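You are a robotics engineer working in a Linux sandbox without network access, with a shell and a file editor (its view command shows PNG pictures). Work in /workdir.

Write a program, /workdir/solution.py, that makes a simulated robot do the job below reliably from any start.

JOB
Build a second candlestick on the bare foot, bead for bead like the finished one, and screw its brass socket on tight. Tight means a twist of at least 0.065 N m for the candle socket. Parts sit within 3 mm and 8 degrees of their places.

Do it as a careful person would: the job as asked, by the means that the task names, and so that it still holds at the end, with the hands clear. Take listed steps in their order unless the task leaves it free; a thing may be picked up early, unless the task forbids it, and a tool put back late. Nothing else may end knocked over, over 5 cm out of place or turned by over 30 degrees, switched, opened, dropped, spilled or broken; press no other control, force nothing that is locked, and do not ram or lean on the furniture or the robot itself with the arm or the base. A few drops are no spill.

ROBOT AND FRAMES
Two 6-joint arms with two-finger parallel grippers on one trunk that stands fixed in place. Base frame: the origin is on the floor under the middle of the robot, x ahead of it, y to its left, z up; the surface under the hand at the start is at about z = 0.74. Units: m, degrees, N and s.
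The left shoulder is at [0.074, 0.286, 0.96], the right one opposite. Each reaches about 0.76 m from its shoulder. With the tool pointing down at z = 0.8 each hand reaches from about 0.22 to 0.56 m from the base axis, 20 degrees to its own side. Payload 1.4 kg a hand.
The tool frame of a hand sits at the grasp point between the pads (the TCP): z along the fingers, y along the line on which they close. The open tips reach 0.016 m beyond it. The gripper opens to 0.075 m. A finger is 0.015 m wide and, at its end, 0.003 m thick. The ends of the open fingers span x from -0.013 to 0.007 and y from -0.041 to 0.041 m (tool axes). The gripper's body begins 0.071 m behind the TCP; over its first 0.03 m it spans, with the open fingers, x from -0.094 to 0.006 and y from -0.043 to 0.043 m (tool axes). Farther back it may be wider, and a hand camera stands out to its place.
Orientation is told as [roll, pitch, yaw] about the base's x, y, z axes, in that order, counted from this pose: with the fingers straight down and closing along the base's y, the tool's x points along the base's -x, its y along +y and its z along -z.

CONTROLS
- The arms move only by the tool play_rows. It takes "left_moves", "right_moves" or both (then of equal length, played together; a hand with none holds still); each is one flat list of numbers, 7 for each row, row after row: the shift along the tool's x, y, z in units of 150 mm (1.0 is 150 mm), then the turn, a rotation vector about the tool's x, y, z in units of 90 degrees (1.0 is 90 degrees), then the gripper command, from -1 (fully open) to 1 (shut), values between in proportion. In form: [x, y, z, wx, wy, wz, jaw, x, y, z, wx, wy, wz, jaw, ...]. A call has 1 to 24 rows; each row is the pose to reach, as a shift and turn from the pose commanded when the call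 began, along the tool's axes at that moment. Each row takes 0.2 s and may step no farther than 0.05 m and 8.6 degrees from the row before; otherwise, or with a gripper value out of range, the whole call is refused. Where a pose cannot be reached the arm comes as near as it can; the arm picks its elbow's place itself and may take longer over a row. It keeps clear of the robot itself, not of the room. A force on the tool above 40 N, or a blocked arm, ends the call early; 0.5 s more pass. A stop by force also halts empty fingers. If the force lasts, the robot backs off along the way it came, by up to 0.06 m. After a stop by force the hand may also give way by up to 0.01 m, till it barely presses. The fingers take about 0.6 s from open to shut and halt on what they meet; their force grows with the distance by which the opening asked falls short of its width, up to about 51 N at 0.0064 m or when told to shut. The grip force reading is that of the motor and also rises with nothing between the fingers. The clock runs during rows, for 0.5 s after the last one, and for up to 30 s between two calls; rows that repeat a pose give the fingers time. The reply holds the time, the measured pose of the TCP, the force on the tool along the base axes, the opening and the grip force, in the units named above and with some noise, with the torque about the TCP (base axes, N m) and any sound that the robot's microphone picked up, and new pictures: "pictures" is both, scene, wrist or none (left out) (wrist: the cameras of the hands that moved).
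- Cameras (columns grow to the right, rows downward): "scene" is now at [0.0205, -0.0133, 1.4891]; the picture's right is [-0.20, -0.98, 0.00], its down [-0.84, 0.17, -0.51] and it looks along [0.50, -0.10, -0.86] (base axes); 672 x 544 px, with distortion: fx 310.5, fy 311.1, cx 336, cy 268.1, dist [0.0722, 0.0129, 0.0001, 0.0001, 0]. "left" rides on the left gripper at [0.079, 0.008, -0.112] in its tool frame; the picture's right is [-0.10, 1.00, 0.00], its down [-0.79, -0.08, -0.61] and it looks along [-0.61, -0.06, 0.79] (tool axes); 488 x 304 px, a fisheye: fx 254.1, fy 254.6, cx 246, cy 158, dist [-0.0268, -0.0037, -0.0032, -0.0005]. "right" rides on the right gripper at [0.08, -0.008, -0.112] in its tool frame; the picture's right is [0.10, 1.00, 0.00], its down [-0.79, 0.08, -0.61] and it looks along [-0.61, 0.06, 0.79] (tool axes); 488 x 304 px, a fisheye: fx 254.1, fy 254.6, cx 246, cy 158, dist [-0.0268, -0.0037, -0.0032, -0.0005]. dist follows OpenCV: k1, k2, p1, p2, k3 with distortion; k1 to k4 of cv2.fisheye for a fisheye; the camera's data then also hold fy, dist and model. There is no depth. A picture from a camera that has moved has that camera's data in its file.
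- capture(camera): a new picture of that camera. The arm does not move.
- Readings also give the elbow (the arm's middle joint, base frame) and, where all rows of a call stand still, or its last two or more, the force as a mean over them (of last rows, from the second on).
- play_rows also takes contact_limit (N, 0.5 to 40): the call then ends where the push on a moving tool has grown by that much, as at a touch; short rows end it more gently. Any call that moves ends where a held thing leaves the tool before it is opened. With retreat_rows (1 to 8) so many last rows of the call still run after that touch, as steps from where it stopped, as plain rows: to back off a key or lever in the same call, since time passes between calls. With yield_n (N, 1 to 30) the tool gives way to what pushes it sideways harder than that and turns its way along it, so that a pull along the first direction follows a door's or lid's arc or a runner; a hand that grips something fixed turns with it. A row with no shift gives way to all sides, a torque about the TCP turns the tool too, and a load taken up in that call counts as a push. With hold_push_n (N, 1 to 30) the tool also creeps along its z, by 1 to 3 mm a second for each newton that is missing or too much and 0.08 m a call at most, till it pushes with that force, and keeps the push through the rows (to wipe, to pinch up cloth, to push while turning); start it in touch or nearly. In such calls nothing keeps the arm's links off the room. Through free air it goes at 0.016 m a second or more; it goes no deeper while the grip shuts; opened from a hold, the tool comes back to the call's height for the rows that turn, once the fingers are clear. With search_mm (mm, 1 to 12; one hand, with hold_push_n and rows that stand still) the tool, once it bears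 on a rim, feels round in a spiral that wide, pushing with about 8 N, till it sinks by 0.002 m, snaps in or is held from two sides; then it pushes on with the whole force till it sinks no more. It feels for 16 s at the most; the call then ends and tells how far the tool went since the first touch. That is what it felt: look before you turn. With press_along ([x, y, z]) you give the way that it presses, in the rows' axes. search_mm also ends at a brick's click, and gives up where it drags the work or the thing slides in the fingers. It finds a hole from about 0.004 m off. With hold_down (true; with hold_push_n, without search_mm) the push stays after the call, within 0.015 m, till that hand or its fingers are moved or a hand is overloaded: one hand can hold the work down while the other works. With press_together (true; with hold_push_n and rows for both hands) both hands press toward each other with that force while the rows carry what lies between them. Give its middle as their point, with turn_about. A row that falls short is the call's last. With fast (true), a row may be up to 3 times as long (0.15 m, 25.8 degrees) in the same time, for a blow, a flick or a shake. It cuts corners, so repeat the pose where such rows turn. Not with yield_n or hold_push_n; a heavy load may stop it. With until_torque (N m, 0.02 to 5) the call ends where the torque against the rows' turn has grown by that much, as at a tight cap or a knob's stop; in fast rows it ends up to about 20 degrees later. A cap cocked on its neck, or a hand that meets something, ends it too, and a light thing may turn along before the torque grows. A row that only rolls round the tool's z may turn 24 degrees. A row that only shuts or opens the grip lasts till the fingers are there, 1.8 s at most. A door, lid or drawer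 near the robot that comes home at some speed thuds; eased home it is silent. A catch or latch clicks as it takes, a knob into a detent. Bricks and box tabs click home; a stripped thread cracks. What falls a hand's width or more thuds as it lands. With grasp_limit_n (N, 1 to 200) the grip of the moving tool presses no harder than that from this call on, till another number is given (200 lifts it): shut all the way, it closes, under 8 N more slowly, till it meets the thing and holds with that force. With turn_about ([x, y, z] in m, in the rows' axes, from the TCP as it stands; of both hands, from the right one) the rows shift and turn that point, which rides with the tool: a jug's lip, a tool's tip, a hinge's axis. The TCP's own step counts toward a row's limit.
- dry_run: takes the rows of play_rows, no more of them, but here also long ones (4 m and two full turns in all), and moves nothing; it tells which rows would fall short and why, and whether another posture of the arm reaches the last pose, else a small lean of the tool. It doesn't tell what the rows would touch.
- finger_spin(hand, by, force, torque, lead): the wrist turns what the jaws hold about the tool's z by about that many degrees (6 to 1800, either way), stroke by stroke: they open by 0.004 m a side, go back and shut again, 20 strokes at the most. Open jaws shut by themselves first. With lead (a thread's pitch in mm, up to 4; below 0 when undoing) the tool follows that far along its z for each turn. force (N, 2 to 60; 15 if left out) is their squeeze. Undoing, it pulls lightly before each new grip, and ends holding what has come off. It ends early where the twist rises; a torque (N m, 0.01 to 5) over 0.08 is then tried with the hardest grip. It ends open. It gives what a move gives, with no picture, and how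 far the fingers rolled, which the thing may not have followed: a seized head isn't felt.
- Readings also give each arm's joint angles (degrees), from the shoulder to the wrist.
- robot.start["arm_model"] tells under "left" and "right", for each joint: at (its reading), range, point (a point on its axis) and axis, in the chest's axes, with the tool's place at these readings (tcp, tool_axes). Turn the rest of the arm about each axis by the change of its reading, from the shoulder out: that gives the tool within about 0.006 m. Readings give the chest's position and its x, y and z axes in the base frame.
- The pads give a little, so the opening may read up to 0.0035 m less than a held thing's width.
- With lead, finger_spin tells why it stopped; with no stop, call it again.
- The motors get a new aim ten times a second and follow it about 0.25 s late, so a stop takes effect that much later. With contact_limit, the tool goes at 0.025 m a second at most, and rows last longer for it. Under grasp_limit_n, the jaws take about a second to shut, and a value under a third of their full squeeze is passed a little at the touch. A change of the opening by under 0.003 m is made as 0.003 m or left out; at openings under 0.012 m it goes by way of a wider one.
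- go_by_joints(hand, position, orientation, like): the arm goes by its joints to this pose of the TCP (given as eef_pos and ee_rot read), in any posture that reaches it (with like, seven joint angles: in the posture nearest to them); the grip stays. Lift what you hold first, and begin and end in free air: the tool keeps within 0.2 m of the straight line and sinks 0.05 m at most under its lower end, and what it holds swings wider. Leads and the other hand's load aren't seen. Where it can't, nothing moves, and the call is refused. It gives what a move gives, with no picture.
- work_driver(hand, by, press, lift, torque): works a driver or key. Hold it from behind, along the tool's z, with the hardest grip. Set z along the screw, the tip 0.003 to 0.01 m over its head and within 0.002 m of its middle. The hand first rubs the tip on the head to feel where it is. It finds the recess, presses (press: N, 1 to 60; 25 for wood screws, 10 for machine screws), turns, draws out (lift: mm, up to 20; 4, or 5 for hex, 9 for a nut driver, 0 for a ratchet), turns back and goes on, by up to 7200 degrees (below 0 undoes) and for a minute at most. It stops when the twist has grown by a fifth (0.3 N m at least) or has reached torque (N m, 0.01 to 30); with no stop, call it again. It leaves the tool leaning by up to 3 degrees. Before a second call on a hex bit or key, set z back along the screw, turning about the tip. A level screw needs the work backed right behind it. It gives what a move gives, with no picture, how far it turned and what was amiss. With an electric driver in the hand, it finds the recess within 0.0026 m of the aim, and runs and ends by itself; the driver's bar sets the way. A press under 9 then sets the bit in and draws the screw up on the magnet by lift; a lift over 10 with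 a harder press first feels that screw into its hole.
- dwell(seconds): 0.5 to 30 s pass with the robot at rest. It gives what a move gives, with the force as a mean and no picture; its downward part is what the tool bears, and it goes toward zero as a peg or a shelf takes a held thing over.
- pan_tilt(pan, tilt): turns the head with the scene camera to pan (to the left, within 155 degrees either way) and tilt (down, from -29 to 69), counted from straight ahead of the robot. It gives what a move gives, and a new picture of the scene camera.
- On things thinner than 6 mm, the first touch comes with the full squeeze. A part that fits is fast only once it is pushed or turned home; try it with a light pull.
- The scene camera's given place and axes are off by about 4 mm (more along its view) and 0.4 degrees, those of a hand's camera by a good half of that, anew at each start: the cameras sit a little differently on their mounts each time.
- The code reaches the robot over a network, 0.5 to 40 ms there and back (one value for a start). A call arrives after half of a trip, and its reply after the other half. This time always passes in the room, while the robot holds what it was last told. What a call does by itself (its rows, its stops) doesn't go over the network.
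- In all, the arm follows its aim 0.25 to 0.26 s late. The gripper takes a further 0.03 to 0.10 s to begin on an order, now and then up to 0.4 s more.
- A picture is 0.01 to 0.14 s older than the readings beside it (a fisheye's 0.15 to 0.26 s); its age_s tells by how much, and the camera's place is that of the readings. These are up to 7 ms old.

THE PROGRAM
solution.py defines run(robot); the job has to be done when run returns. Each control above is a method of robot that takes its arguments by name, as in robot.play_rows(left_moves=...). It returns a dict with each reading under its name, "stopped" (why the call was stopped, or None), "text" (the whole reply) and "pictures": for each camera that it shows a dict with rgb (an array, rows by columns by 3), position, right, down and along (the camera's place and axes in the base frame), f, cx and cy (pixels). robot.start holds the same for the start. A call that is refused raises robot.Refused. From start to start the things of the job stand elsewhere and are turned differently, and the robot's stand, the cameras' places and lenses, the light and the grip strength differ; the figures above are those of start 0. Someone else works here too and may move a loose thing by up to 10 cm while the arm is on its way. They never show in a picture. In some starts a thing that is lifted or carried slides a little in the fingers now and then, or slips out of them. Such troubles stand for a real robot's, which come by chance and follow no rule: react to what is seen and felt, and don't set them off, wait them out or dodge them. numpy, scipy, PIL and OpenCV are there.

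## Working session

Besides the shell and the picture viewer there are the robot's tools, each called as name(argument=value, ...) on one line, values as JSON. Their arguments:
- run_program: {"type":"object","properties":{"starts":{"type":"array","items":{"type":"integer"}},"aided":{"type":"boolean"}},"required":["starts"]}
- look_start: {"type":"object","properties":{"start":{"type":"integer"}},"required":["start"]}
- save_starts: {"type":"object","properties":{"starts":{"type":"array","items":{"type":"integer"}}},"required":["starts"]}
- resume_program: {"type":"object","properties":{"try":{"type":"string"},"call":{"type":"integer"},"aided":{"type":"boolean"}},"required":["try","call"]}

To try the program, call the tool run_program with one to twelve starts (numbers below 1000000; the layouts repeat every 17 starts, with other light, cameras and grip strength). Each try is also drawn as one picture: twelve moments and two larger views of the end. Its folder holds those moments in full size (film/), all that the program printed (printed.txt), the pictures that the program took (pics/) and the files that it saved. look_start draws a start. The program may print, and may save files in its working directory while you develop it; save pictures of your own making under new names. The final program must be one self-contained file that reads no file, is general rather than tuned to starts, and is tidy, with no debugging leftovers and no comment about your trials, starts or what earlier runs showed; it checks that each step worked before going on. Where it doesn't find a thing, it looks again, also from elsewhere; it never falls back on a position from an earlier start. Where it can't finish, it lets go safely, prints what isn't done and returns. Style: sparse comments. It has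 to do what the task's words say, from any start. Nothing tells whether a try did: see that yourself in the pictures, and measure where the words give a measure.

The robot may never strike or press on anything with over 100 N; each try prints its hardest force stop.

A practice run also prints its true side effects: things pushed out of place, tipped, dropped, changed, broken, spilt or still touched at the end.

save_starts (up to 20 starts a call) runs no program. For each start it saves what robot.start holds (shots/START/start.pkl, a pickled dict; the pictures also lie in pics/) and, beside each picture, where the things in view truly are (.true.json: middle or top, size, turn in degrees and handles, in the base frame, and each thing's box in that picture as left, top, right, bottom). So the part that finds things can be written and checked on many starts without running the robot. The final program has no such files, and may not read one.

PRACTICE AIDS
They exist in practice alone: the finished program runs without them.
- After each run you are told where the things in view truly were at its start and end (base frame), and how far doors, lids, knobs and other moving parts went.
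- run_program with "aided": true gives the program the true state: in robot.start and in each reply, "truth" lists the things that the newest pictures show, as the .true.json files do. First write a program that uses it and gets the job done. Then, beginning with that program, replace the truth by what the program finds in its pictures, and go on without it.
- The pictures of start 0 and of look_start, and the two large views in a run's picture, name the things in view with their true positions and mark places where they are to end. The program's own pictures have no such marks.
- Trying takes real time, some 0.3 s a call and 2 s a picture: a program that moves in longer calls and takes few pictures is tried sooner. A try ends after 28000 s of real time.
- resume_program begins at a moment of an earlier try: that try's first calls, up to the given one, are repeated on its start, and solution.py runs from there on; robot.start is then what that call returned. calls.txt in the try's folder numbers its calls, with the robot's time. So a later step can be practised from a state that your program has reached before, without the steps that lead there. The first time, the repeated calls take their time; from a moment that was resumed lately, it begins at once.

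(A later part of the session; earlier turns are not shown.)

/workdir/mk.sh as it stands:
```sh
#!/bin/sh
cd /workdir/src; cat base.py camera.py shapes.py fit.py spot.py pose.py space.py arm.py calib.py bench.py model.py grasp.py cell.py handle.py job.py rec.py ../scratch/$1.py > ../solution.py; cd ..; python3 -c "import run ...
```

```bash
cd /workdir/src; cat model.py grasp.py cell.py
```

```text
def find_stand(rough, views, desk, others, bare):
    """The pose of a foot in close views; the bare one may lean on the board's edge or on a bead."""
    base = rough.at(-0.079)
    past = desk.past_board(base)
    outward = unit([desk.past_board(base + step) - past for step in np.eye(3) * 0.001])

    def trial(slope, sway):
        axis = unit(UP + slope)
        stand = Body('foot', base + 0.079 * axis, axis, 0.006, sway)
        return fit(stand, views, (10, 6, 4, 2.5, 1.5), others=others if bare else others + [Body('stack', stand.p)])

    trials = [trial(tilt * outward, 0.1 if bare else 0.02) for tilt in ((0, 0.19) if bare and abs(past) < 0.06 else (0,))]
    if bare and max(stand.score for stand in trials) < 0.6:
        for tilt, step in (0.2, 12), (0.45, 6):
            trials += [fit(trial(np.append(tilt * way, 0), 0.2), views, (10, 6, 4, 2.5, 1.5), others=others) for way in CIRCLE[::step]]
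    return max(trials, key=lambda stand: stand.score)


def colours_along(stand, views):
    """For each colour, its share of the left, middle and right of a stand's front, millimetre by millimetre from the boss up."""
    heights = BOSS + 0.001 * (np.arange(190) + 0.5)
    hits, seen = dict.fromkeys(COLOURS, 0), 1e-6
    for view in views:
        front = unit(across(view.p - stand.p, stand.axis))
        spots = 0.011 * front + np.outer([-0.005, 0, 0.005], np.cross(front, stand.axis))
        pixels = view.project(stand.at(heights[:, None])[:, None] + spots)
        columns, rows = np.moveaxis(np.clip(pixels.round().astype(int), 0, np.array(view.rgb.shape[1::-1]) - 1), -1, 0)
        _, sat, value = np.moveaxis(cv2.cvtColor(view.light, cv2.COLOR_RGB2HSV), -1, 0)
        masks = dict(colour_masks(view), white=(sat < 0.25) & (value > 0.22), black=(sat < 0.45) & (value < 0.2))
        free = view.free[rows, columns]
        seen = seen + free
        for name in COLOURS:
            hits[name] = hits[name] + (masks[name][rows, columns] & free)
    return {name: hit / seen for name, hit in hits.items()}


def beads_shown(stand, views, kinds):
    """How well each of these beads shows in its place on a stand."""
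    shares = colours_along(stand, views)
    tops = np.cumsum([round(2000 * SHAPES[kind].half) for kind in kinds])
    return [shares[SHAPES[kind].colour][bottom:top].mean(0).min() for kind, bottom, top in zip(kinds, [0, *tops], tops)]


def read_beads(stand, views):
    """The beads on a finished candlestick from the foot up, and how well the least clear of them shows."""
    share = {name: shares.mean(1) for name, shares in colours_along(stand, views).items()}
    best = {0: (0.0, [], 1.0)}
    for top in range(145):
        if top in best:
            total, kinds, least = best[top]
            for kind in BEADS:
                shape = SHAPES[kind]
                length = round(2000 * shape.half)
                run = share[shape.colour][top:top + length]
                longer = (total + run.sum() - 0.3 * length, kinds + [kind], min(least, run.mean()))
                best[top + length] = max(longer, best.get(top + length, longer))
    ends = [(total + share['brass'][top:top + 30].sum() - 0.5 * share['brass'][top + 44:].sum(), kinds, least)
            for top, (total, kinds, least) in best.items() if 128 <= top <= 143]
    return max(ends)[1:]


def socket_gap(foot, seated, views):
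    """How far the socket stands above its seat."""
    ties = [(way, way @ seated.p, 0.0005) for way in frame_of(foot.axis)]
    trials = [fit(Body('socket', seated.at(gap), foot.axis, 0.003, 0.01), views, (4, 2.5, 1.5), ties) for gap in (0, 0.003, 0.006)]
    return (max(trials, key=lambda trial: trial.score).p - seated.p) @ foot.axis


HOVER = 0.045


def grip_width(kind):
    return {'foot': 0.005, 'socket': 0.028}.get(kind, 2 * SHAPES[kind].radius)


def held_at(kind, lean):
    """Where a body is to lie in the tool's axes, as deep between the pads as its underside allows."""
    height, floor = {'foot': (0.03, 0.03), 'socket': (0.012, 0.012)}.get(kind, (0.0, SHAPES[kind].half - 0.002))
    sin, cos = math.sin(math.radians(lean)), math.cos(math.radians(lean))
    axis = np.array([-sin, 0, -cos])
    depth = np.clip((floor - 0.005 * abs(sin)) / max(cos, 0.1), 0.0025 if abs(lean) < 45 else 0.0045,
                    {'foot': 0.014, 'socket': 0.011}.get(kind, 0.0085))
    return Body(kind, np.array([0.003 - 0.3 * depth, 0, FINGER_END - depth]) - height * axis, axis)


def lean_of(held):
    return math.degrees(math.atan2(-held.axis[0], -held.axis[2]))


class Grip:
    """A way to take a body. The fingers close square to its axis, unless the grip is askew."""

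    def __init__(self, arm, body, R, lean, askew):
        self.arm, self.R, self.lean, self.askew = arm, R, lean, askew
        self.held = held_at(body.kind, lean)
        if askew:
            self.held.axis = R.T @ body.axis * -np.sign(R[:, 2] @ body.axis)
        self.width = 2 * body.shape.below(np.roll(self.held.axis, 1)) if askew else grip_width(body.kind)

    def pose(self, body, back=0.0):
        axis = self.R @ self.held.axis
        R = self.R if self.askew else turn_between(axis, body.axis * np.sign(body.axis @ axis)) @ self.R
        return body.p - R @ self.held.p - back * R[:, 2], R


def clearances(arm, bench, q, gap, skip, leaning=None, tall=0.004):
    """The least room from the hand to the things, to the ground, and to the ground if the board is wider than it seems."""
    centres, radii = arm_balls(arm.kin, np.array(q), gap)
    radii = radii + 0.003 * (radii > 0.0115)
    things = Obstacles(bench.posts(0.0, tall, skip))
    floors = [(bench.over_ground(centres, leaning, margin) - radii).min() for margin in (0.003, 0.009)]
    return things.room(centres, radii).min(), *floors


def find_grips(arm, bench, body, leans, step, least_room, askew=False):
    """All ways in which the arm can take the body, each with a cost for how awkward it is."""
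    grips = []
    leaning = body if body.kind in ('spacer', 'white') and 5 < body.tilt() < 65 else None
    upper = body.axis * (1 if body.kind == 'socket' else np.sign(body.axis[2] + 1e-9))
    axes = [UP] if askew else [upper, -upper] if body.kind in BEADS and body.tilt() > 30 else [upper]
    for axis, lean, yaw in itertools.product(axes, leans, arm.kin.bearing(body.p) + np.arange(0, 360, step)):
        R = turn_between(UP + [1e-9, 0, 0], axis) @ tool_axes(yaw, lean)
        slant = angle(R[:, 2], -UP)
        if slant > 60 or askew and 0.65 < abs(R[:, 1] @ body.axis) < 0.97:
            continue
        grip = Grip(arm, body, R, lean, askew)
        q, margins = zip(*(arm.kin.solve(*grip.pose(body, back)) for back in (0, 0.02, HOVER)))
        if min(margins) < 2:
            continue
        stretch = max(0, 42 - q[0][2]) / 2.5 + max(0, q[0][1] - 65) / 4
        strain = stretch + slant / 60 + max(0, 8 - min(margins)) / 6 + abs(q[0][5]) / 200 + abs(q[0][4] - 90) / 60
        options = []
        for spare, price in ((0.024, 0), (0.014, 0.4), (0.008, 1.4)):
            gap = grip.width + spare + 0.01 * (body.kind == 'foot')
            room, floor, edge = clearances(arm, bench, q, gap, [body], leaning)
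            if room > least_room and floor > -0.0012:
                tightness = np.maximum([0.01 - room, 0.001 - room, 0.001 - floor, min(floor, 0.001) - edge], 0) @ [330, 1000, 1000, 400]
                options.append((strain + price + tightness, gap, room))
        if options:
            grip.cost, grip.gap, grip.room = min(options)
            grips.append(grip)
    return grips


def over_rod(foot, held, R, height):
    """The tool's pose, turned about as R, with the held part in line with the rod and its underside that high over the tip."""
    R = turn_between(R @ held.axis, foot.axis) @ R
    return foot.at(TIP + height) - R @ held.at(-held.shape.half), R


def rod_depth(bench, held):
    """How far down the rod the hand can bring a part, before its seat or before the rod meets the gripper's body."""
    room = (held.at(-held.shape.half)[2] + 0.06) / max(-held.axis[2], 0.1)
    return min(TIP - bench.top() - 0.002, room, 0.1)


def rod_approach(arm, bench, held):
    """The cost and the tool's axes of the easiest way to bring the held part down the rod; None if there is none."""
    ways = []
    for yaw in range(-90, 91, 15):
        R = tool_axes(arm.kin.bearing(bench.foot.p) + yaw, lean_of(held))
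        q, margins = zip(*(arm.kin.solve(*over_rod(bench.foot, held, R, height)) for height in (0.03, 0, -rod_depth(bench, held))))
        if min(margins) > 2.5:
            room = min(clearances(arm, bench, q, grip_width(held.kind) + 0.012, [bench.foot]))
            if room > 0.008:
                ways.append((max(0, 8 - min(margins)) / 4 + abs(yaw) / 120 + abs(q[1][4] - 90) / 30 + max(0, 0.02 - room) / 0.01, R))
    return min(ways, key=lambda way: way[0], default=None)


def resting_cost(body):
    """How far from a sure stand a body is if it is let go in this attitude; lying down is second best."""
    tilt = body.tilt()
    if tilt < body.shape.topple - 8:
        return tilt / 15
    return 5 + (90 - tilt) / 30 if body.kind in BEADS else 5 + tilt / 30


def set_down_pose(arm, bench, held, spots, skip):
    """The cheapest way to set the held body on one of the spots (x, y, z, cost), as (cost, position, axes)."""
    lean = float(np.clip(lean_of(held), -30, 45))
    slants = [(resting_cost(held.moved(0, tool_axes(0, slant))), slant) for slant in (lean, 45, 38, 30, 15, 0, -15, -23, -30)]
    choices = sorted((spot[3] + cost, k, slant) for k, spot in enumerate(spots) for cost, slant in slants)
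    for cost, k, slant in choices[:1500]:
        spot = spots[k, :3]
        for yaw in (0, 25, -25, 50, -50, 80, -80):
            R = tool_axes(arm.kin.bearing(spot) + yaw, slant)
            R = turn_between(R @ held.axis, UP) @ R if angle(R @ held.axis, UP) < 7 else R
            p = spot + held.shape.below(R @ held.axis) * UP - R @ held.p
            if arm.kin.solve(p, R)[1] < 4:
                continue
            q, margins = zip(*(arm.kin.solve(at, R) for at in (p, p + 0.07 * UP, p - HOVER * R[:, 2])))
            room, floor, _ = clearances(arm, bench, q, grip_width(held.kind) + 0.02, skip, tall=0.025)
            if min(margins) > 3 and room > 0.008 and floor > -0.0015:
                return cost, p, R
    return None


def stroke_range(arm, foot):
    """The widest range of yaws, up to 200 degrees, through which the arm can turn its upright hand over the rod."""
    p = foot.at(TIP + 0.02)
    yaws = arm.kin.bearing(p) + np.arange(-130, 131, 5)
    free = [min(arm.kin.solve(p + h * UP, tool_axes(yaw))[1] for h in (0.0, 0.04)) > 3 for yaw in yaws]
    runs = [[yaw for yaw, _ in run] for ok, run in itertools.groupby(zip(yaws, free), lambda pair: pair[1]) if ok]
    low, high = max(((run[0], run[-1]) for run in runs), key=np.ptp, default=(0, 0))
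    spare = max(high - low - 200, 0) / 2
    return low + spare, high - spare


class Cell:
    """The two arms and what they know of the work top: moving about and looking."""

    def __init__(self, robot):
        self.robot, self.bench, self.wanted = robot, None, None
        self.arms = [Arm(robot, 'left'), Arm(robot, 'right')]
        self.arms[0].partner, self.arms[1].partner = self.arms[::-1]
        self.rng = np.random.default_rng(0)
        self.doubt = 0.02

    def loads(self):
        return [arm.carried() for arm in self.arms if arm.held]

    def room(self, arm, skip=()):
        """The function that tells how much room the arm has, beyond the margins for travel."""
        centres, radii = arm.partner.balls(arm.partner.q)
        low = 0.012 + self.doubt
        obstacles = Obstacles(self.bench.posts(low, low + 0.01, skip), (centres[0], radii), BOARD + low, 0.012)
        ceiling = 0.985 if arm.burden > 0 else 2.0  # the heavy foot is carried low
        return lambda q: np.minimum(obstacles.room(*arm.balls(q)), ceiling - arm.kin.pose(q)[0][..., 2])

    def way_round(self, arm, goal, room):
        """A way on which the load does not pass over the things that have to stay as they are."""
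        spared = [body for body in self.bench.things if body.kind not in self.wanted] + [self.bench.model]
        places, sizes = np.array([body.p for body in spared]), np.array([body.shape.radius for body in spared])

        def leeway(q):
            p, R = arm.kin.pose(q)
            apart = norm(((p + R @ arm.held.at(-arm.held.shape.half))[:, None] - places)[..., :2])
            return np.minimum(room(q), (apart - sizes).min(1) - arm.held.shape.radius)

        return find_way(arm.kin, arm.q, goal, leeway)

    def try_travel(self, arm, goal, skip=(), **options):
        self.park(arm.partner)
        room = self.room(arm, skip)
        way = arm.held and self.way_round(arm, goal, room) or find_way(arm.kin, arm.q, goal, room)
        if way is not None:
            arm.parked = False
            arm.follow(way, **options)
        return way is not None

    def travel(self, arm, goal, skip=(), **options):
        if not self.try_travel(arm, goal, skip, **options):
            raise Trouble('the %s arm finds no free way' % arm.side)

    def park(self, arm):
        lost, arm.lost = arm.lost, None
        if lost and lost.kind == 'foot':
            self.bench.foot = Body('foot', [*lost.p[:2], BOARD + TIP])
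            arm.grip(0.05)
            arm.rise(0.045, 0.015)
        if not arm.parked:
            goal = arm.aside if arm.held else arm.home
            way = [arm.q, goal] if self.bench is None else find_way(arm.kin, arm.q, goal, self.room(arm), (0.012, 0.0, -0.008))
            if way is None:
                raise Trouble('the %s arm finds no way back' % arm.side)
            arm.follow(way, 0.035, rest=0)
            arm.parked = True

    def scene_view(self, picture):
        view = View(picture, self.gains)
        view.p, view.R = self.scene.p, self.scene.R
        return view

    def survey(self):
        for arm in self.arms:
            self.park(arm)
        view = self.scene_view(self.robot.capture(camera='scene')['pictures']['scene'])
        self.bench.update(view, self.loads())

    def get_bearings(self):
        """Looks over the work top and learns how far the arms' readings and the cameras' places are off."""
        for arm in self.arms:
            arm.set_errors(ARM_USUAL)
            arm.take_aim()
            self.park(arm)
        picture = self.robot.pan_tilt(pan=0, tilt=58)['pictures']['scene']
        self.gains = white_balance([View(picture)])
        self.scene = View(picture, self.gains)
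        self.bench = Bench(self.scene)
        marks = np.array([body.p for body in self.bench.things if body.kind != 'socket'])
        views = []
        for arm in self.arms:
            own = []
            self.park(arm.partner)
            for q in telling_poses(arm, marks, self.room(arm), 9):
                self.travel(arm, q, speed=0.035)
                own.append(arm.look())
            arm.gains = white_balance(own)
            for view in own:
                view.balance(arm.gains)
            arm.tips = find_fingertips(arm, own)
            views += own
        calibration = Calibration(self.arms, self.scene)
        calibration.learn(views)
        note('calibration', calibration.miss, calibration.count)
        tag('errors', errors=[a.errors for a in self.arms], gains=[a.gains for a in self.arms], scene=(self.scene.p, self.scene.R))
        if calibration.miss > 1.5:
            raise Trouble('the cameras do not agree')
        self.bench, self.doubt = Bench(self.scene), 0.0

    def vantage(self, arm, points, distance, dip, unlike=(), behind=()):
        """A pose from which the points show from about that distance and dip, along another line than those given."""
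        centre, room = points.mean(0), self.room(arm)
        poses, costs, sights = [], [], []
        for _ in range(500):
            R = tool_axes(arm.kin.bearing(centre) + self.rng.uniform(-75, 75), 62 - dip + self.rng.uniform(-20, 35))
            sight = R @ arm.eye_axes @ unit([self.rng.uniform(-0.4, 0.4), self.rng.uniform(-0.42, 0.1), 1])
            far = distance * self.rng.uniform(0.9, 1.8)
            q, margin = arm.kin.solve(centre - far * sight - R @ arm.eye, R)
            if margin > 4:
                poses.append(q), sights.append(far * sight)
                costs.append(3 * far / distance + abs(90 - angle(sight, -UP) - dip) / 15 + 2 * norm((q - arm.q) * JOINT_LEVER)
                             + sum(max(0, 35 - angle(sight, other)) for other in unlike) / 10)
        if not poses:
            return None
        poses, sights = np.array(poses), np.array(sights)
        lines = centre - sights[:, None] * np.linspace(0.2, 1, 12)[:, None]
        screens = Obstacles(self.bench.posts(-0.01, 0.0, behind))
        costs = np.array(costs) + 6 * (screens.room(lines, 0.018 * np.linspace(1, 0.2, 12)) < 0)
        costs += 20 * (1 - in_sight(arm, arm.pixels(poses, points[None]), arm.gap, 8).mean(1)) + 100 * (room(poses) < 0.002)
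        return poses[costs.argmin()] if costs.min() < 100 else None

    def look_at(self, body, distance, dip, earlier=(), arm=None):
        """A picture of the body by the nearer hand that can take one."""
        if body.kind == 'foot':
            points = np.vstack([body.ring(0.03, -0.08)[::18]] + [body.ring(0.012, h)[::18] for h in np.linspace(-0.05, 0.11, 6)])
        else:
            points = body.p + np.vstack([np.eye(3), -np.eye(3)]) * body.shape.size * 1.2
        first = arm or min(self.arms, key=lambda arm: arm.kin.distance(body.p) + 0.05 * arm.parked)
        for arm in (first, first, first.partner):
            goal = self.vantage(arm, points, distance, dip, [body.p - view.p for view in earlier], [body])
            if goal is not None and self.try_travel(arm, goal, speed=0.03):
                return arm.look()
        raise Trouble('no hand can get a look at the ' + body.kind)

    def search(self, kind):
        """Looks with the hands' cameras behind the candlesticks and then all over the work top for a loose part."""
        bench = self.bench
        places = [stand.p + 0.09 * unit(across(stand.p - self.scene.p, UP)) for stand in (bench.model, bench.foot)]
        places += [(x, y) for y in (0.3, 0.0, -0.3) for x in (0.28, 0.5)]
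        for place in places:
            if any(body.kind == kind for body in bench.things):
                break
            with contextlib.suppress(Trouble):
                bench.add_from(self.look_at(Body(kind, [*place[:2], BOARD]), 0.25, 55), sought=kind)
            note('searched', np.array(place), [body.kind for body in bench.things])
        parts = [body for body in bench.things if body.kind == kind]
        if not parts:
            raise Trouble('the %s part is not to be seen' % kind)
        return parts
```

```bash
cd /workdir/src; cat handle.py
```

```text
FOOT_MASS = 0.5


class Handling(Cell):
    """Examining, taking and setting down the parts."""

    detours = 0

    def examine_stand(self, rough, dips):
        bench, views = self.bench, []
        for dip in dips:
            views.append(self.look_at(rough, 0.22, dip, views, views[-1].arm if views else None))
        others = bench.things + (bench.threaded() if rough is bench.foot else [])
        stand = find_stand(rough, views, bench.desk, others, rough is bench.foot)
        note('stand', stand.p, stand.tilt(), stand.score, versus(stand))
        if stand.score < 0.45:
            raise Trouble('a foot is not where it was seen')
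        return bench.rest(stand, views, others), views

    def examine(self, rough):
        """The exact pose of a loose part."""
        bench, views = self.bench, []
        for dip in (42, 60):
            views.append(self.look_at(rough, 0.165, dip, views, views[-1].arm if views else None))
            body = find_pose(rough, views, bench.others(rough))
            if body is None:
                bench.things.remove(rough)
                raise Trouble('the %s part is not where it was seen' % rough.kind)
            if body.tilt() < 6 and body.score > 0.55 and bench.is_level(body):
                break
        bench.things[bench.things.index(rough)] = body
        bench.rest(body, views, bench.others(body))
        bench.add_from(views[-1])
        note('examined', body.kind, len(views), body.p, body.tilt(), body.score, versus(body))
        return body

    def screwing_arms(self):
        return [arm for arm in self.arms if np.ptp(stroke_range(arm, self.bench.foot)) >= 85]

    def builders(self, kind):
        """The arms that can put on such a part if it stands upright."""
        if kind == 'socket':
            return self.screwing_arms()
        return [arm for arm in self.arms if any(rod_approach(arm, self.bench, held_at(kind, lean)) for lean in (0, 20))]

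    def can_put_on(self, arm, held):
        if held.kind == 'foot' or abs(held.axis[1]) > 0.15 or not -26 < lean_of(held) < 26:
            return None
        if held.kind == 'socket' and (abs(lean_of(held)) > 6 or arm not in self.screwing_arms()):
            return None
        return rod_approach(arm, self.bench, held)

    def spots_for(self, body):
        """Free places (x, y, z, cost) where the body would be handier."""
        bench = self.bench
        spots = bench.free_spots(body.shape.radius, 0.02, [body])
        far = np.array([arm.kin.distance(spots) for arm in self.arms])
        if body.kind == 'foot':
            cost = 40 * np.maximum(far.min(0) - 0.37, 0) + 20 * np.maximum(0.27 - far.min(0), 0)
            cost += 15 * np.maximum(far.max(0) - 0.46, 0) + 100 * (far.min(0) > 0.395)
            cost += sum(np.maximum(0.17 - norm((spots - thing.p)[:, :2]), 0) * (10 if bench.is_level(thing) else 40) for thing in bench.things)
        else:
            reach = far[[self.arms.index(arm) for arm in self.builders(body.kind) or self.arms]]
            cost = (30 * np.maximum(np.abs(reach - 0.36) - 0.05, 0) + 100 * (reach > 0.455)).min(0)
            cost += 30 * np.maximum(0.29 - spots[:, 0], 0)
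        cost += 2 * norm((spots - body.p)[:, :2]) + 40 * np.maximum(0.05 - bench.free_room(spots, [body]) + body.shape.radius, 0)
        return np.column_stack([spots, cost])[np.argsort(cost)[:120]]

    def choose_grip(self, body, step, least_room):
        """The grip that leads most surely to the rod: straight on to it if possible, else by a handier place."""
        bench, spots, outcomes, best = self.bench, self.spots_for(body), {}, None
        leans = (20, 30, 40, 45) if body.kind == 'foot' else range(-90, 91, step)
        grips = [grip for arm in self.arms for grip in find_grips(arm, bench, body, leans, step, least_room)]
        if body.kind in ('blue', 'purple', 'orange', 'green', 'black') and body.tilt() > 30:
            grips += [grip for arm in self.arms for grip in find_grips(arm, bench, body, range(-30, 46, 15), step, least_room, True)]
        for grip in sorted(grips, key=lambda grip: grip.cost + 8 * grip.askew):
            key = grip.arm, grip.lean, grip.askew
            if best and grip.cost + 8 * grip.askew > best.total:
                break
            if key not in outcomes:
                direct = not grip.askew and self.can_put_on(grip.arm, grip.held)
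                if direct:
                    outcomes[key] = direct[0] + abs(grip.lean) / 20
                else:
                    down = set_down_pose(grip.arm, bench, grip.held, spots, [body])
                    outcomes[key] = down[0] + 4 + 4 * grip.askew if down else np.inf
            grip.total = grip.cost + outcomes[key] + self.rng.uniform(0, 0.1 + 0.6 * max(self.detours - 2, 0))
            best = grip if grip.total < (best.total if best else 100) else best
        return best

    def hover(self, grip, body):
        """Brings the open hand before the body and sees that it is still there, with room for the fingers."""
        bench, arm = self.bench, grip.arm
        self.park(arm.partner)
        arm.grip(grip.gap)
        self.travel(arm, arm.kin.solve(*grip.pose(body, HOVER))[0], [body] if body.kind == 'foot' else [])
        view = arm.look()
        seen = refit(body, view, bench.others(body), 0.02)
        note('hover', (seen.p - body.p) * 1000, seen.score)
        if seen.score < 0.25 or norm(seen.p - body.p) > 0.014:
            raise Trouble('the %s part is not where it was seen' % body.kind)
        body.p = seen.p
        bench.add_from(view)
        if clearances(arm, bench, [arm.kin.solve(*grip.pose(body))[0]], grip.gap, [body])[0] < min(grip.room - 0.002, -0.003):
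            raise Trouble('something lies in the way of the fingers')

    def reach_round(self, grip, body):
        """Brings the open fingers round the body, and once more if the camera shows it clearly off the pads."""
        for first in (True, False):
            if norm(grip.arm.home_in(*grip.pose(body))) > 0.0055:
                raise Trouble('the fingers do not get round the %s part' % body.kind)
            seen = refit(body, grip.arm.look(), self.bench.others(body), 0.02) if first else body
            note('at grip', (seen.p - body.p) @ grip.R * 1000, seen.score, versus(seen))
            if seen.score < 0.45 or not 0.003 < norm(seen.p - body.p) < 0.014:
                return
            body.p = seen.p

    def close_on(self, grip, body):
        arm = grip.arm
        try:
            self.reach_round(grip, body)
            arm.grip(0.0, 7, grasp_limit_n=50 if body.kind == 'foot' else 18)
            note('closed', arm.width, grip.width, arm.reply[arm.side + '_finger_force'])
            if not max(grip.width - (0.012 if grip.askew else 0.0045), 0.002) < arm.width < grip.width + 0.003:
                raise Trouble('the fingers missed the %s part' % body.kind)
        except Trouble:
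            self.let_go(arm, grip.gap)
            raise
        p, R = arm.source = arm.kin.pose(arm.q)
        arm.held, arm.gap = grip.held, arm.width
        arm.held.p = R.T @ (body.p - p) * [1, 0, 1]

    def take(self, body):
        """Picks the body up and gives the arm that holds it."""
        grip = self.choose_grip(body, 10, 0.001) or self.choose_grip(body, 5, -0.003)
        if grip is None:
            raise Trouble('there is no way to take the %s part' % body.kind)
        arm = grip.arm
        note('grip', body.kind, arm.side, grip.lean, grip.askew, grip.gap, grip.cost, grip.total)
        try:
            self.hover(grip, body)
            self.close_on(grip, body)
        finally:
            body.examined = False
        if body.kind == 'foot':
            arm.burden = FOOT_MASS
        else:
            self.bench.things.remove(body)
        arm.rise(0.06 if body.kind == 'foot' else 0.04, 0.01)
        self.check_hold(arm, arm.look(), True)
        return arm

    def check_hold(self, arm, view, fresh=False):
        """Measures how the part lies in the fingers."""
        held = arm.held
        if arm.width < (0.002 if held.kind == 'foot' else 0.007):
            arm.lose_load()
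            raise Trouble('the %s part has slipped out' % held.kind)
        if abs(arm.width - arm.gap) > 0.004:
            arm.gap = arm.width
            raise Trouble('the %s part has turned in the fingers' % held.kind)
        own = copy.copy(view)
        own.p, own.R = arm.eye, arm.eye_axes
        own.dull = held.shape.colour == 'brass'
        middle, level = np.array([0.0, 1.0, 0.0]), unit(np.cross([0, 1, 0], arm.kin.pose(arm.q)[1][2]))
        trials = [fit(Body(held.kind, held.p, held.axis, 0.001, 0.03), [own], (3, 2, 1.5), [(middle, 0.0, 0.0004)]),
                  fit(Body(held.kind, held.p, held.axis, 0.005, 0.1), [own], (10, 7, 4, 2.5, 1.5),
                      [(middle, 0.0, 0.0004), (level, level @ held.p, 0.0012)])]
        score = max(trial.score for trial in trials)
        for shift in (-0.008, 0.008) if score < 0.55 else ():
            astray = fit(Body(held.kind, held.p + [shift, 0, 0], held.axis, 0.004, 0.1), [own], (7, 4, 2.5, 1.5), [(middle, 0.0, 0.0004)])
            if astray.score > score + 0.2 and norm(astray.p - held.p) > 0.005:
                arm.held = astray
                raise Trouble('the %s part lies badly in the fingers' % held.kind)
        if trials[1].score > trials[0].score + 0.15:
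            arm.held = trials[1]
        elif fresh or norm(across(trials[0].p - held.p, unit(held.p - own.p))) > 0.0004:
            arm.held = trials[0]
        note('held', arm.held.p * 1000, lean_of(arm.held), arm.held.axis[1], [round(t.score, 2) for t in trials], arm.width, versus(arm.carried()))

    def let_go(self, arm, gap):
        """Opens the fingers and draws them back."""
        arm.release(gap)
        p, R = arm.kin.pose(arm.q)
        backs = [p - back * R[:, 2] for back in (HOVER, 0.03, 0.015)] + [p + 0.02 * UP]
        arm.glide(next((back for back in backs if arm.line(back)), p), speed=0.012)

    def set_down(self, arm):
        """Sets the held part on a handy free spot, or else back where it was taken."""
        bench, held = self.bench, arm.held
        self.detours += 1
        skip = [bench.foot] if held.kind == 'foot' else []
        down = set_down_pose(arm, bench, held, self.spots_for(bench.foot if skip else arm.carried()), skip)
        for p, R in ([down[1:]] if down else []) + [arm.source]:
            if self.try_travel(arm, arm.kin.solve(p + (0.06 if skip else 0.04) * UP, R)[0], skip, speed=0.015):
                break
        else:
            raise Trouble('there is no way to set the %s part down' % held.kind)
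        note('set down', down and down[0], p, held.moved(p, R).tilt())
        view = arm.look()
        self.check_hold(arm, view)
        bench.add_from(view, self.loads())
        before, now = held.moved(p, R), arm.held.moved(p, R)
        if p is not arm.source[0] and bench.free_room(now.at(-now.shape.half)[None], skip)[0] < now.shape.radius:
            raise Trouble('the spot for the %s part is not free' % held.kind)
        try:
            arm.glide(p + (before.lowest() - now.lowest() - (0.002 if skip else 0.0)) * UP, R, 0.006)
            note('down', (arm.kin.pose(arm.q)[0] - p) * 1000, versus(arm.carried()))
        finally:
            if skip:
                bench.foot = now
            else:
                bench.things.append(now)
            self.let_go(arm, grip_width(held.kind) + (0.03 if skip else 0.016))
```

```bash
cd /workdir/src; cat job.py rec.py
```

```text
# shifts (m, along the tool's x and y) with which to try a part on the rod's tip
FEELERS = np.array([(0, 0, 0), (0, 0, 0), (2, 0, 0), (-2, 0, 0), (0, 2, 0), (0, -2, 0), (3.5, 0, 0), (-3.5, 0, 0)]) / 1000
# the twist (N m) beyond that of free turning that has to be felt twice; the socket is tight from 0.065 on
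FIRM_TWIST = 0.12
SCREWING_GRIP = Body('socket', [-0.003, 0, 0.013], [0, 0, -1])


class Job(Handling):
    """The steps of building the candlestick."""

    def __init__(self, robot):
        super().__init__(robot)
        self.built, self.twists = 0, [0.07]
        self.unchecked = self.tight = self.done = self.troubled = False

    def read_model(self):
        bench = self.bench
        bench.model, views = self.examine_stand(bench.model, (20, 30))
        kinds, clearness = read_beads(bench.model, views)
        note('model', kinds, clearness)
        if clearness < 0.45:
            raise Trouble('the beads of the finished candlestick are not clear to see')
        self.wanted = kinds + ['socket']

    def foot_is_ready(self):
        return self.bench.foot.examined and self.bench.foot.tilt() < 2 and self.screwing_arms()

    def ready_foot(self):
        """Examines the bare foot and moves it if it leans or stands where no hand can screw on it."""
        self.bench.upset = self.troubled and not self.bench.stack
        self.bench.foot, self.bench.upset = self.examine_stand(self.bench.foot, (30, 50))[0], False
        if not self.foot_is_ready():
            self.set_down(self.take(self.bench.foot))

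    def sight_foot(self, view):
        bench, foot = self.bench, self.bench.foot
        others = bench.things + bench.threaded() + self.loads()
        if len(sightings(foot, view, 2, others)[0]) < 12:
            return
        seen = refit(foot, view, others, 0.001)
        note('rod', (seen.p - foot.p) * 1000, seen.score, versus(seen))
        if seen.score < 0.4:
            foot.examined = False
            raise Trouble('the foot is not where it was seen')
        foot.p = seen.p

    def sight_rod(self, arm):
        """Measures the part in the hand and the rod in one picture; gives the way from the part's bore to the rod's tip."""
        view = arm.look()
        self.check_hold(arm, view)
        self.sight_foot(view)
        return self.bench.foot.at(TIP) - arm.carried().at(-arm.held.shape.half)

    def dip(self, arm, feeler):
        """Lines the part up over the tip and lowers it by the shoulder alone; tells whether the rod went in."""
        for _ in range(4):
            miss = self.sight_rod(arm) + feeler
            note('miss', miss * 1000, truly(arm))
            if norm(miss[:2]) < 0.001:
                break
            arm.nudge(arm.held.at(-arm.held.shape.half), miss, np.eye(3)[:2])
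        above, self.bench.stack, self.unchecked = arm.q, self.wanted[:self.built + 1], True
        arm.follow([above, above + [0, (miss[2] - 0.011) / arm.kin.jacobian(above)[2, 1], 0, 0, 0, 0]], 0.003, free=False)
        miss = self.sight_rod(arm)
        note('dipped', miss * 1000, truly(arm))
        entered = miss[2] > (0.002 if arm.held.kind == 'socket' else 0.005) and norm(miss[:2]) < 0.004
        if not entered:
            arm.follow([arm.q, above], 0.003, free=False)
        return entered

    def find_rod(self, arm, R):
        """Brings the held part's bore on to the rod's tip."""
        foot, held = self.bench.foot, arm.held
        height = next((height for height in (0.055, 0.042) if arm.kin.solve(*over_rod(foot, held, R, height))[1] > 2), 0.03)
        self.travel(arm, arm.kin.solve(*over_rod(foot, held, R, height))[0], speed=0.02)
        self.sight_rod(arm)
        try:
            for feeler in FEELERS:
                arm.glide(*over_rod(foot, arm.held, R, 0.005))
                if self.dip(arm, R @ feeler * [1, 1, 0]):
                    return
                if abs(lean_of(arm.held) - lean_of(held)) > 10:
                    break
            raise Trouble('the %s part does not go on the rod' % held.kind)
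        except Trouble:
            self.leave_rod(arm, held)
            raise

    def leave_rod(self, arm, held):
        """Rises along the rod; fingers that are to hold nothing open first."""
        if not arm.held:
            arm.release(grip_width(held.kind) + 0.014)
        tops = [over_rod(self.bench.foot, held, arm.kin.pose(arm.q)[1], height) for height in (0.03, 0.018, 0.008, 0.0)]
        arm.glide(*next((top for top in tops if arm.line(*top)), tops[-1]), speed=0.015)
        if not arm.held:
            arm.grip(JAW_SPAN)

    def thread(self, arm, R):
        depth = rod_depth(self.bench, arm.held)
        self.find_rod(arm, R)
        held = arm.held
        try:
            arm.glide(*over_rod(self.bench.foot, held, R, -depth), 0.008, free=False)
            note('lowered', truly(arm))
        finally:
            arm.forget_load()
            self.leave_rod(arm, held)

    def turn_hand(self, arm, held, first, last, height):
        """Turns the upright hand about the rod, with the socket's underside that high over the tip."""
        way = [arm.kin.solve(*over_rod(self.bench.foot, held, tool_axes(yaw), height))[0]
               for yaw in np.linspace(first, last, 2 + int(abs(last - first) / 5))]
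        return arm.follow([arm.q] + way[1:], free=False)

    def stroke(self, arm, held, high, low):
        """Turns the socket clockwise under a light push, till the wrist's range ends or the twist has clearly grown."""
        arm.grip(0.0, 7, grasp_limit_n=35)
        if not 0.022 < arm.width < 0.031:
            raise Trouble('the fingers missed the socket')
        arm.burden, yaw, beyond = -0.4, high, np.zeros(4)
        while yaw > low + 3 and not self.tight:
            before, yaw = yaw, max(yaw - (10 if beyond[-1] > FIRM_TWIST / 2 else 20), low)
            self.twists.append(self.turn_hand(arm, held, before, yaw, -0.005)[arm.side + '_torque'][2])
            beyond = self.twists[-4:] - np.median(self.twists)
            self.tight = (beyond > FIRM_TWIST).sum() >= 2
        note('stroke', np.array(self.twists[-10:]), arm.width, (self.bench.foot.at(TIP) - held.moved(*arm.kin.pose(arm.q)).at(-0.019)) * 1000, screwed())

    def screw_on(self, arm):
        """Sets the socket on the rod, if the hand holds it, and screws it down in strokes."""
        foot = self.bench.foot
        low, high = stroke_range(arm, foot)
        note('range', arm.side, low, high)
        if arm.held:
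            self.find_rod(arm, tool_axes(high))
        else:
            arm.grip(0.045)
            self.travel(arm, arm.kin.solve(*over_rod(foot, SCREWING_GRIP, tool_axes(high), 0.03))[0], speed=0.02)
            self.sight_foot(arm.look())
            arm.glide(*over_rod(foot, SCREWING_GRIP, tool_axes(high), -0.004))
        self.unchecked = True
        self.twists += [np.median(self.twists)] * 3
        try:
            for _ in range(int(3300 / (high - low))):
                self.stroke(arm, arm.held or SCREWING_GRIP, high, low)
                if self.tight:
                    return
                arm.release(0.04)
                self.turn_hand(arm, SCREWING_GRIP, low, high, -0.004)
            raise Trouble('the socket does not come tight')
        finally:
            arm.forget_load()
            self.leave_rod(arm, SCREWING_GRIP)

    def check_stack(self):
        """Looks whether the part last brought to the rod is on it, and whether a tight socket is down on the beads."""
        bench, views = self.bench, []
        for dip in (22, 32, 26):
            views.append(self.look_at(bench.foot, 0.22, dip, views))
            self.sight_foot(views[-1])
            note('shown', np.array(beads_shown(bench.foot, views[-1:], bench.stack)))
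            if beads_shown(bench.foot, views[-1:], bench.stack)[-1] > 0.35:
                break
        else:
            self.built, self.unchecked, self.tight = len(bench.stack) - 1, False, False
            raise Trouble('the %s part is not on the rod' % bench.stack.pop())
        self.detours *= self.built == len(bench.stack)
        self.built, self.unchecked = len(bench.stack), False
        if self.tight:
            gap = socket_gap(bench.foot, bench.threaded()[-1], views)
            note('gap', gap * 1000, screwed())
            self.done = self.tight = gap < 0.003
            if not self.done:
                raise Trouble('the socket is not down on the beads')

    def add_part(self, kind):
        parts = self.search(kind)
        arm = self.take(self.examine(parts[self.detours // 4 % len(parts)]))
        direct = self.can_put_on(arm, arm.held)
        if not direct:
            self.set_down(arm)
        elif kind == 'socket':
            self.screw_on(arm)
        else:
            self.thread(arm, direct[1])

    def step(self):
        """Does whatever has to come next, by what the cameras show now."""
        if self.doubt:
            return self.get_bearings()
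        bench, loaded = self.bench, [arm for arm in self.arms if arm.held]
        if not loaded or loaded[0].held.kind != 'foot':
            self.survey()
        if loaded:
            self.check_hold(loaded[0], loaded[0].look())
            self.set_down(loaded[0])
        elif self.wanted is None:
            self.read_model()
        elif not self.foot_is_ready():
            self.ready_foot()
        elif self.unchecked:
            self.check_stack()
        else:
            if len(bench.stack) < len(self.wanted):
                self.add_part(self.wanted[len(bench.stack)])
            else:
                self.screw_on(min(self.screwing_arms(), key=lambda arm: arm.kin.distance(bench.foot.p)))
            if self.unchecked:
                self.check_stack()

    def attempt(self, action, *arguments):
        try:
            action(*arguments)
            self.troubled = False
        except Exception as trouble:
            note('TROUBLE', trouble, '' if isinstance(trouble, Trouble) else traceback.format_exc())
            self.detours, self.troubled = self.detours + 1, True

    def work(self):
        for _ in range(100):
            if self.done or self.detours > 20:
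                break
            self.attempt(self.step)
        for arm in self.arms:
            if arm.held:
                self.attempt(self.set_down, arm)
            self.attempt(self.park, arm)
        if self.done:
            print('The candlestick is built and its socket is tight.')
        elif self.wanted is None:
            print('Not done: the finished candlestick could not be read, so nothing was built.')
        else:
            missing = self.wanted[self.built:]
            print('Not done: the socket is not tight%s.' % (', and still to go on are ' + ', '.join(missing) if missing else ''))


def run(robot):
    Job(robot).work()


import pickle, time, traceback
def plain(x, memo):
    if id(x) in memo: return memo[id(x)]
    if isinstance(x, Rec) or isinstance(x, np.random.Generator): return None
    if isinstance(x, (list, tuple)): return type(x)(plain(y, memo) for y in x)
    if isinstance(x, Shape): return None
    if isinstance(x, (Job, Arm, Body, Bench, Desk, View, Kinematics)):
        memo[id(x)] = d = {'__class': type(x).__name__}
        d.update({k: plain(v, memo) for k, v in vars(x).items() if k not in ('light', 'rgb', 'masks', 'free', 'reply')})
        return d
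    return np.array(x) if isinstance(x, np.ndarray) else x
def snap(what):
    if hasattr(note, 'job'): note.snaps.append((len(note.robot.log), what, plain(note.job, {})))
def note(*a):
    r = note.robot
    if a[0] not in ('miss', 'stroke', 'at grip', 'closed', 'homing'): snap(a[0])
    t = next((x[2]['time'] for x in r.log[::-1] if 'time' in x[2]), 0)
    print('[%d %.0fs]' % (len(r.log), t), *[round(float(x), 4) if isinstance(x, float) else x.round(1 if np.abs(x).max() > 1 else 3) if isinstance(x, np.ndarray) and x.size else x for x in a], file=note.out, flush=True)
def tag(name, **data):
    note.robot.log[-1] = note.robot.log[-1][:3] + (name,)
    note.robot.log.append(('data', data, {}, name))
KIND={'blue r':'blue','brass ':'spacer','red bi':'red','white ':'white','green ':'green','orange':'orange','candle ':'socket','purple':'purple','black ':'black','candles':'foot'}
def truth_near(kind, p):
    for x in note.robot.log[::-1][:3]:
        T = [t for t in x[2].get('truth') or [] if KIND.get(t['name'][:7], KIND.get(t['name'][:6])) == kind and norm(p - t['centre']) < .06]
        if T: return min(T, key=lambda t: norm(p - t['centre']))
def versus(body):
    t = truth_near(body.kind, body.p)
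    return 'vs %s t%d' % (((body.p - t['centre']) * 1000).round(1), t['tilt']) if t else ''
def truly(arm):
    b = arm.carried(); t, f = truth_near(b.kind, b.p), truth_near('foot', note.job.bench.foot.p)
    return 'true %s t%d/%d' % ((np.array(f['centre']) + [0, 0, TIP + b.shape.half] - t['centre']) * 1000, t['tilt'], f['tilt']) if t and f else ''
def screwed():
    for x in note.robot.log[::-1][:3]:
        S = {t['name'][:7]: t for t in x[2].get('truth') or []}; s, f = S.get('candle '), S.get('candles')
        if s and f: return 'dz %.0f yaw %d t%d foot %s %d' % ((s['centre'][2] - f['centre'][2]) * 1000, (s['yaw'] - f['yaw']) % 360, s['tilt'], f['centre'][:2], f['yaw'])
    return ''
class Rec:
    def __init__(self, robot):
        self._r, self.start, self.Refused, self.log = robot, robot.start, robot.Refused, [('start', {}, robot.start, '')]
        self.tag = ''
    def __getattr__(self, name):
        f = getattr(self._r, name)
        def call(**kw):
            r = f(**kw)
            self.log.append((name, dict(kw), r, self.tag))
            return r
        return call
    def save(self):
        pickle.dump(self.log, open('log.pkl', 'wb'))

def run(robot):
    np.set_printoptions(precision=4, suppress=True, linewidth=170)
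    r = note.robot = Rec(robot); note.out = open('notes.txt', 'w'); note.snaps = []
    try:
        experiment(r)
    except Exception:
        note(traceback.format_exc()); print(traceback.format_exc()[-300:])
    finally:
        r.save(); pickle.dump(note.snaps, open('snaps.pkl', 'wb'))
```

```bash
cd /workdir; ./mk.sh e14; cat tools/troubles.sh; cat tools/names.py
```

```text
#!/bin/sh
for r in runs/$1; do echo "$r: $(grep TROUBLE $r/notes.txt | sed -E 's/^\[([0-9]+) [0-9]+s\] TROUBLE (the )?/\1 /; s/stopped in row.*hand.: //; s/; the commanded.*//; s/ +$//' | awk '{i=$1; $1=""; if ($0==p) printf ",%s", i; else printf " |%s @%s", $0, i; p=$0}' | cut -c1-700)"; done
# reports global names and self.attributes that are used but never defined
import ast,builtins,sys
t=ast.parse(open(sys.argv[1] if len(sys.argv)>1 else '/workdir/solution.py').read())
import symtable
src=open(sys.argv[1] if len(sys.argv)>1 else '/workdir/solution.py').read()
top=symtable.symtable(src,'s','exec'); G={s.get_name() for s in top.get_symbols() if s.is_assigned() or s.is_imported() or s.is_namespace()}|set(dir(builtins))
def walk(tb):
    for s in tb.get_symbols():
        if s.is_global() and not s.is_parameter() and s.get_name() not in G: print('undefined',s.get_name(),'in',tb.get_name())
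    for c in tb.get_children(): walk(c)
walk(top)
defined={n.name for n in ast.walk(t) if isinstance(n,ast.FunctionDef)}|{n.attr for n in ast.walk(t) if isinstance(n,ast.Attribute) and isinstance(n.ctx,ast.Store)}
for n in ast.walk(t):
    if isinstance(n,ast.Attribute) and isinstance(n.value,ast.Name) and n.value.id in('self','arm','bench','job','body','view','thing','held','foot') and n.attr not in defined: print('no attr',n.attr,n.lineno)
```

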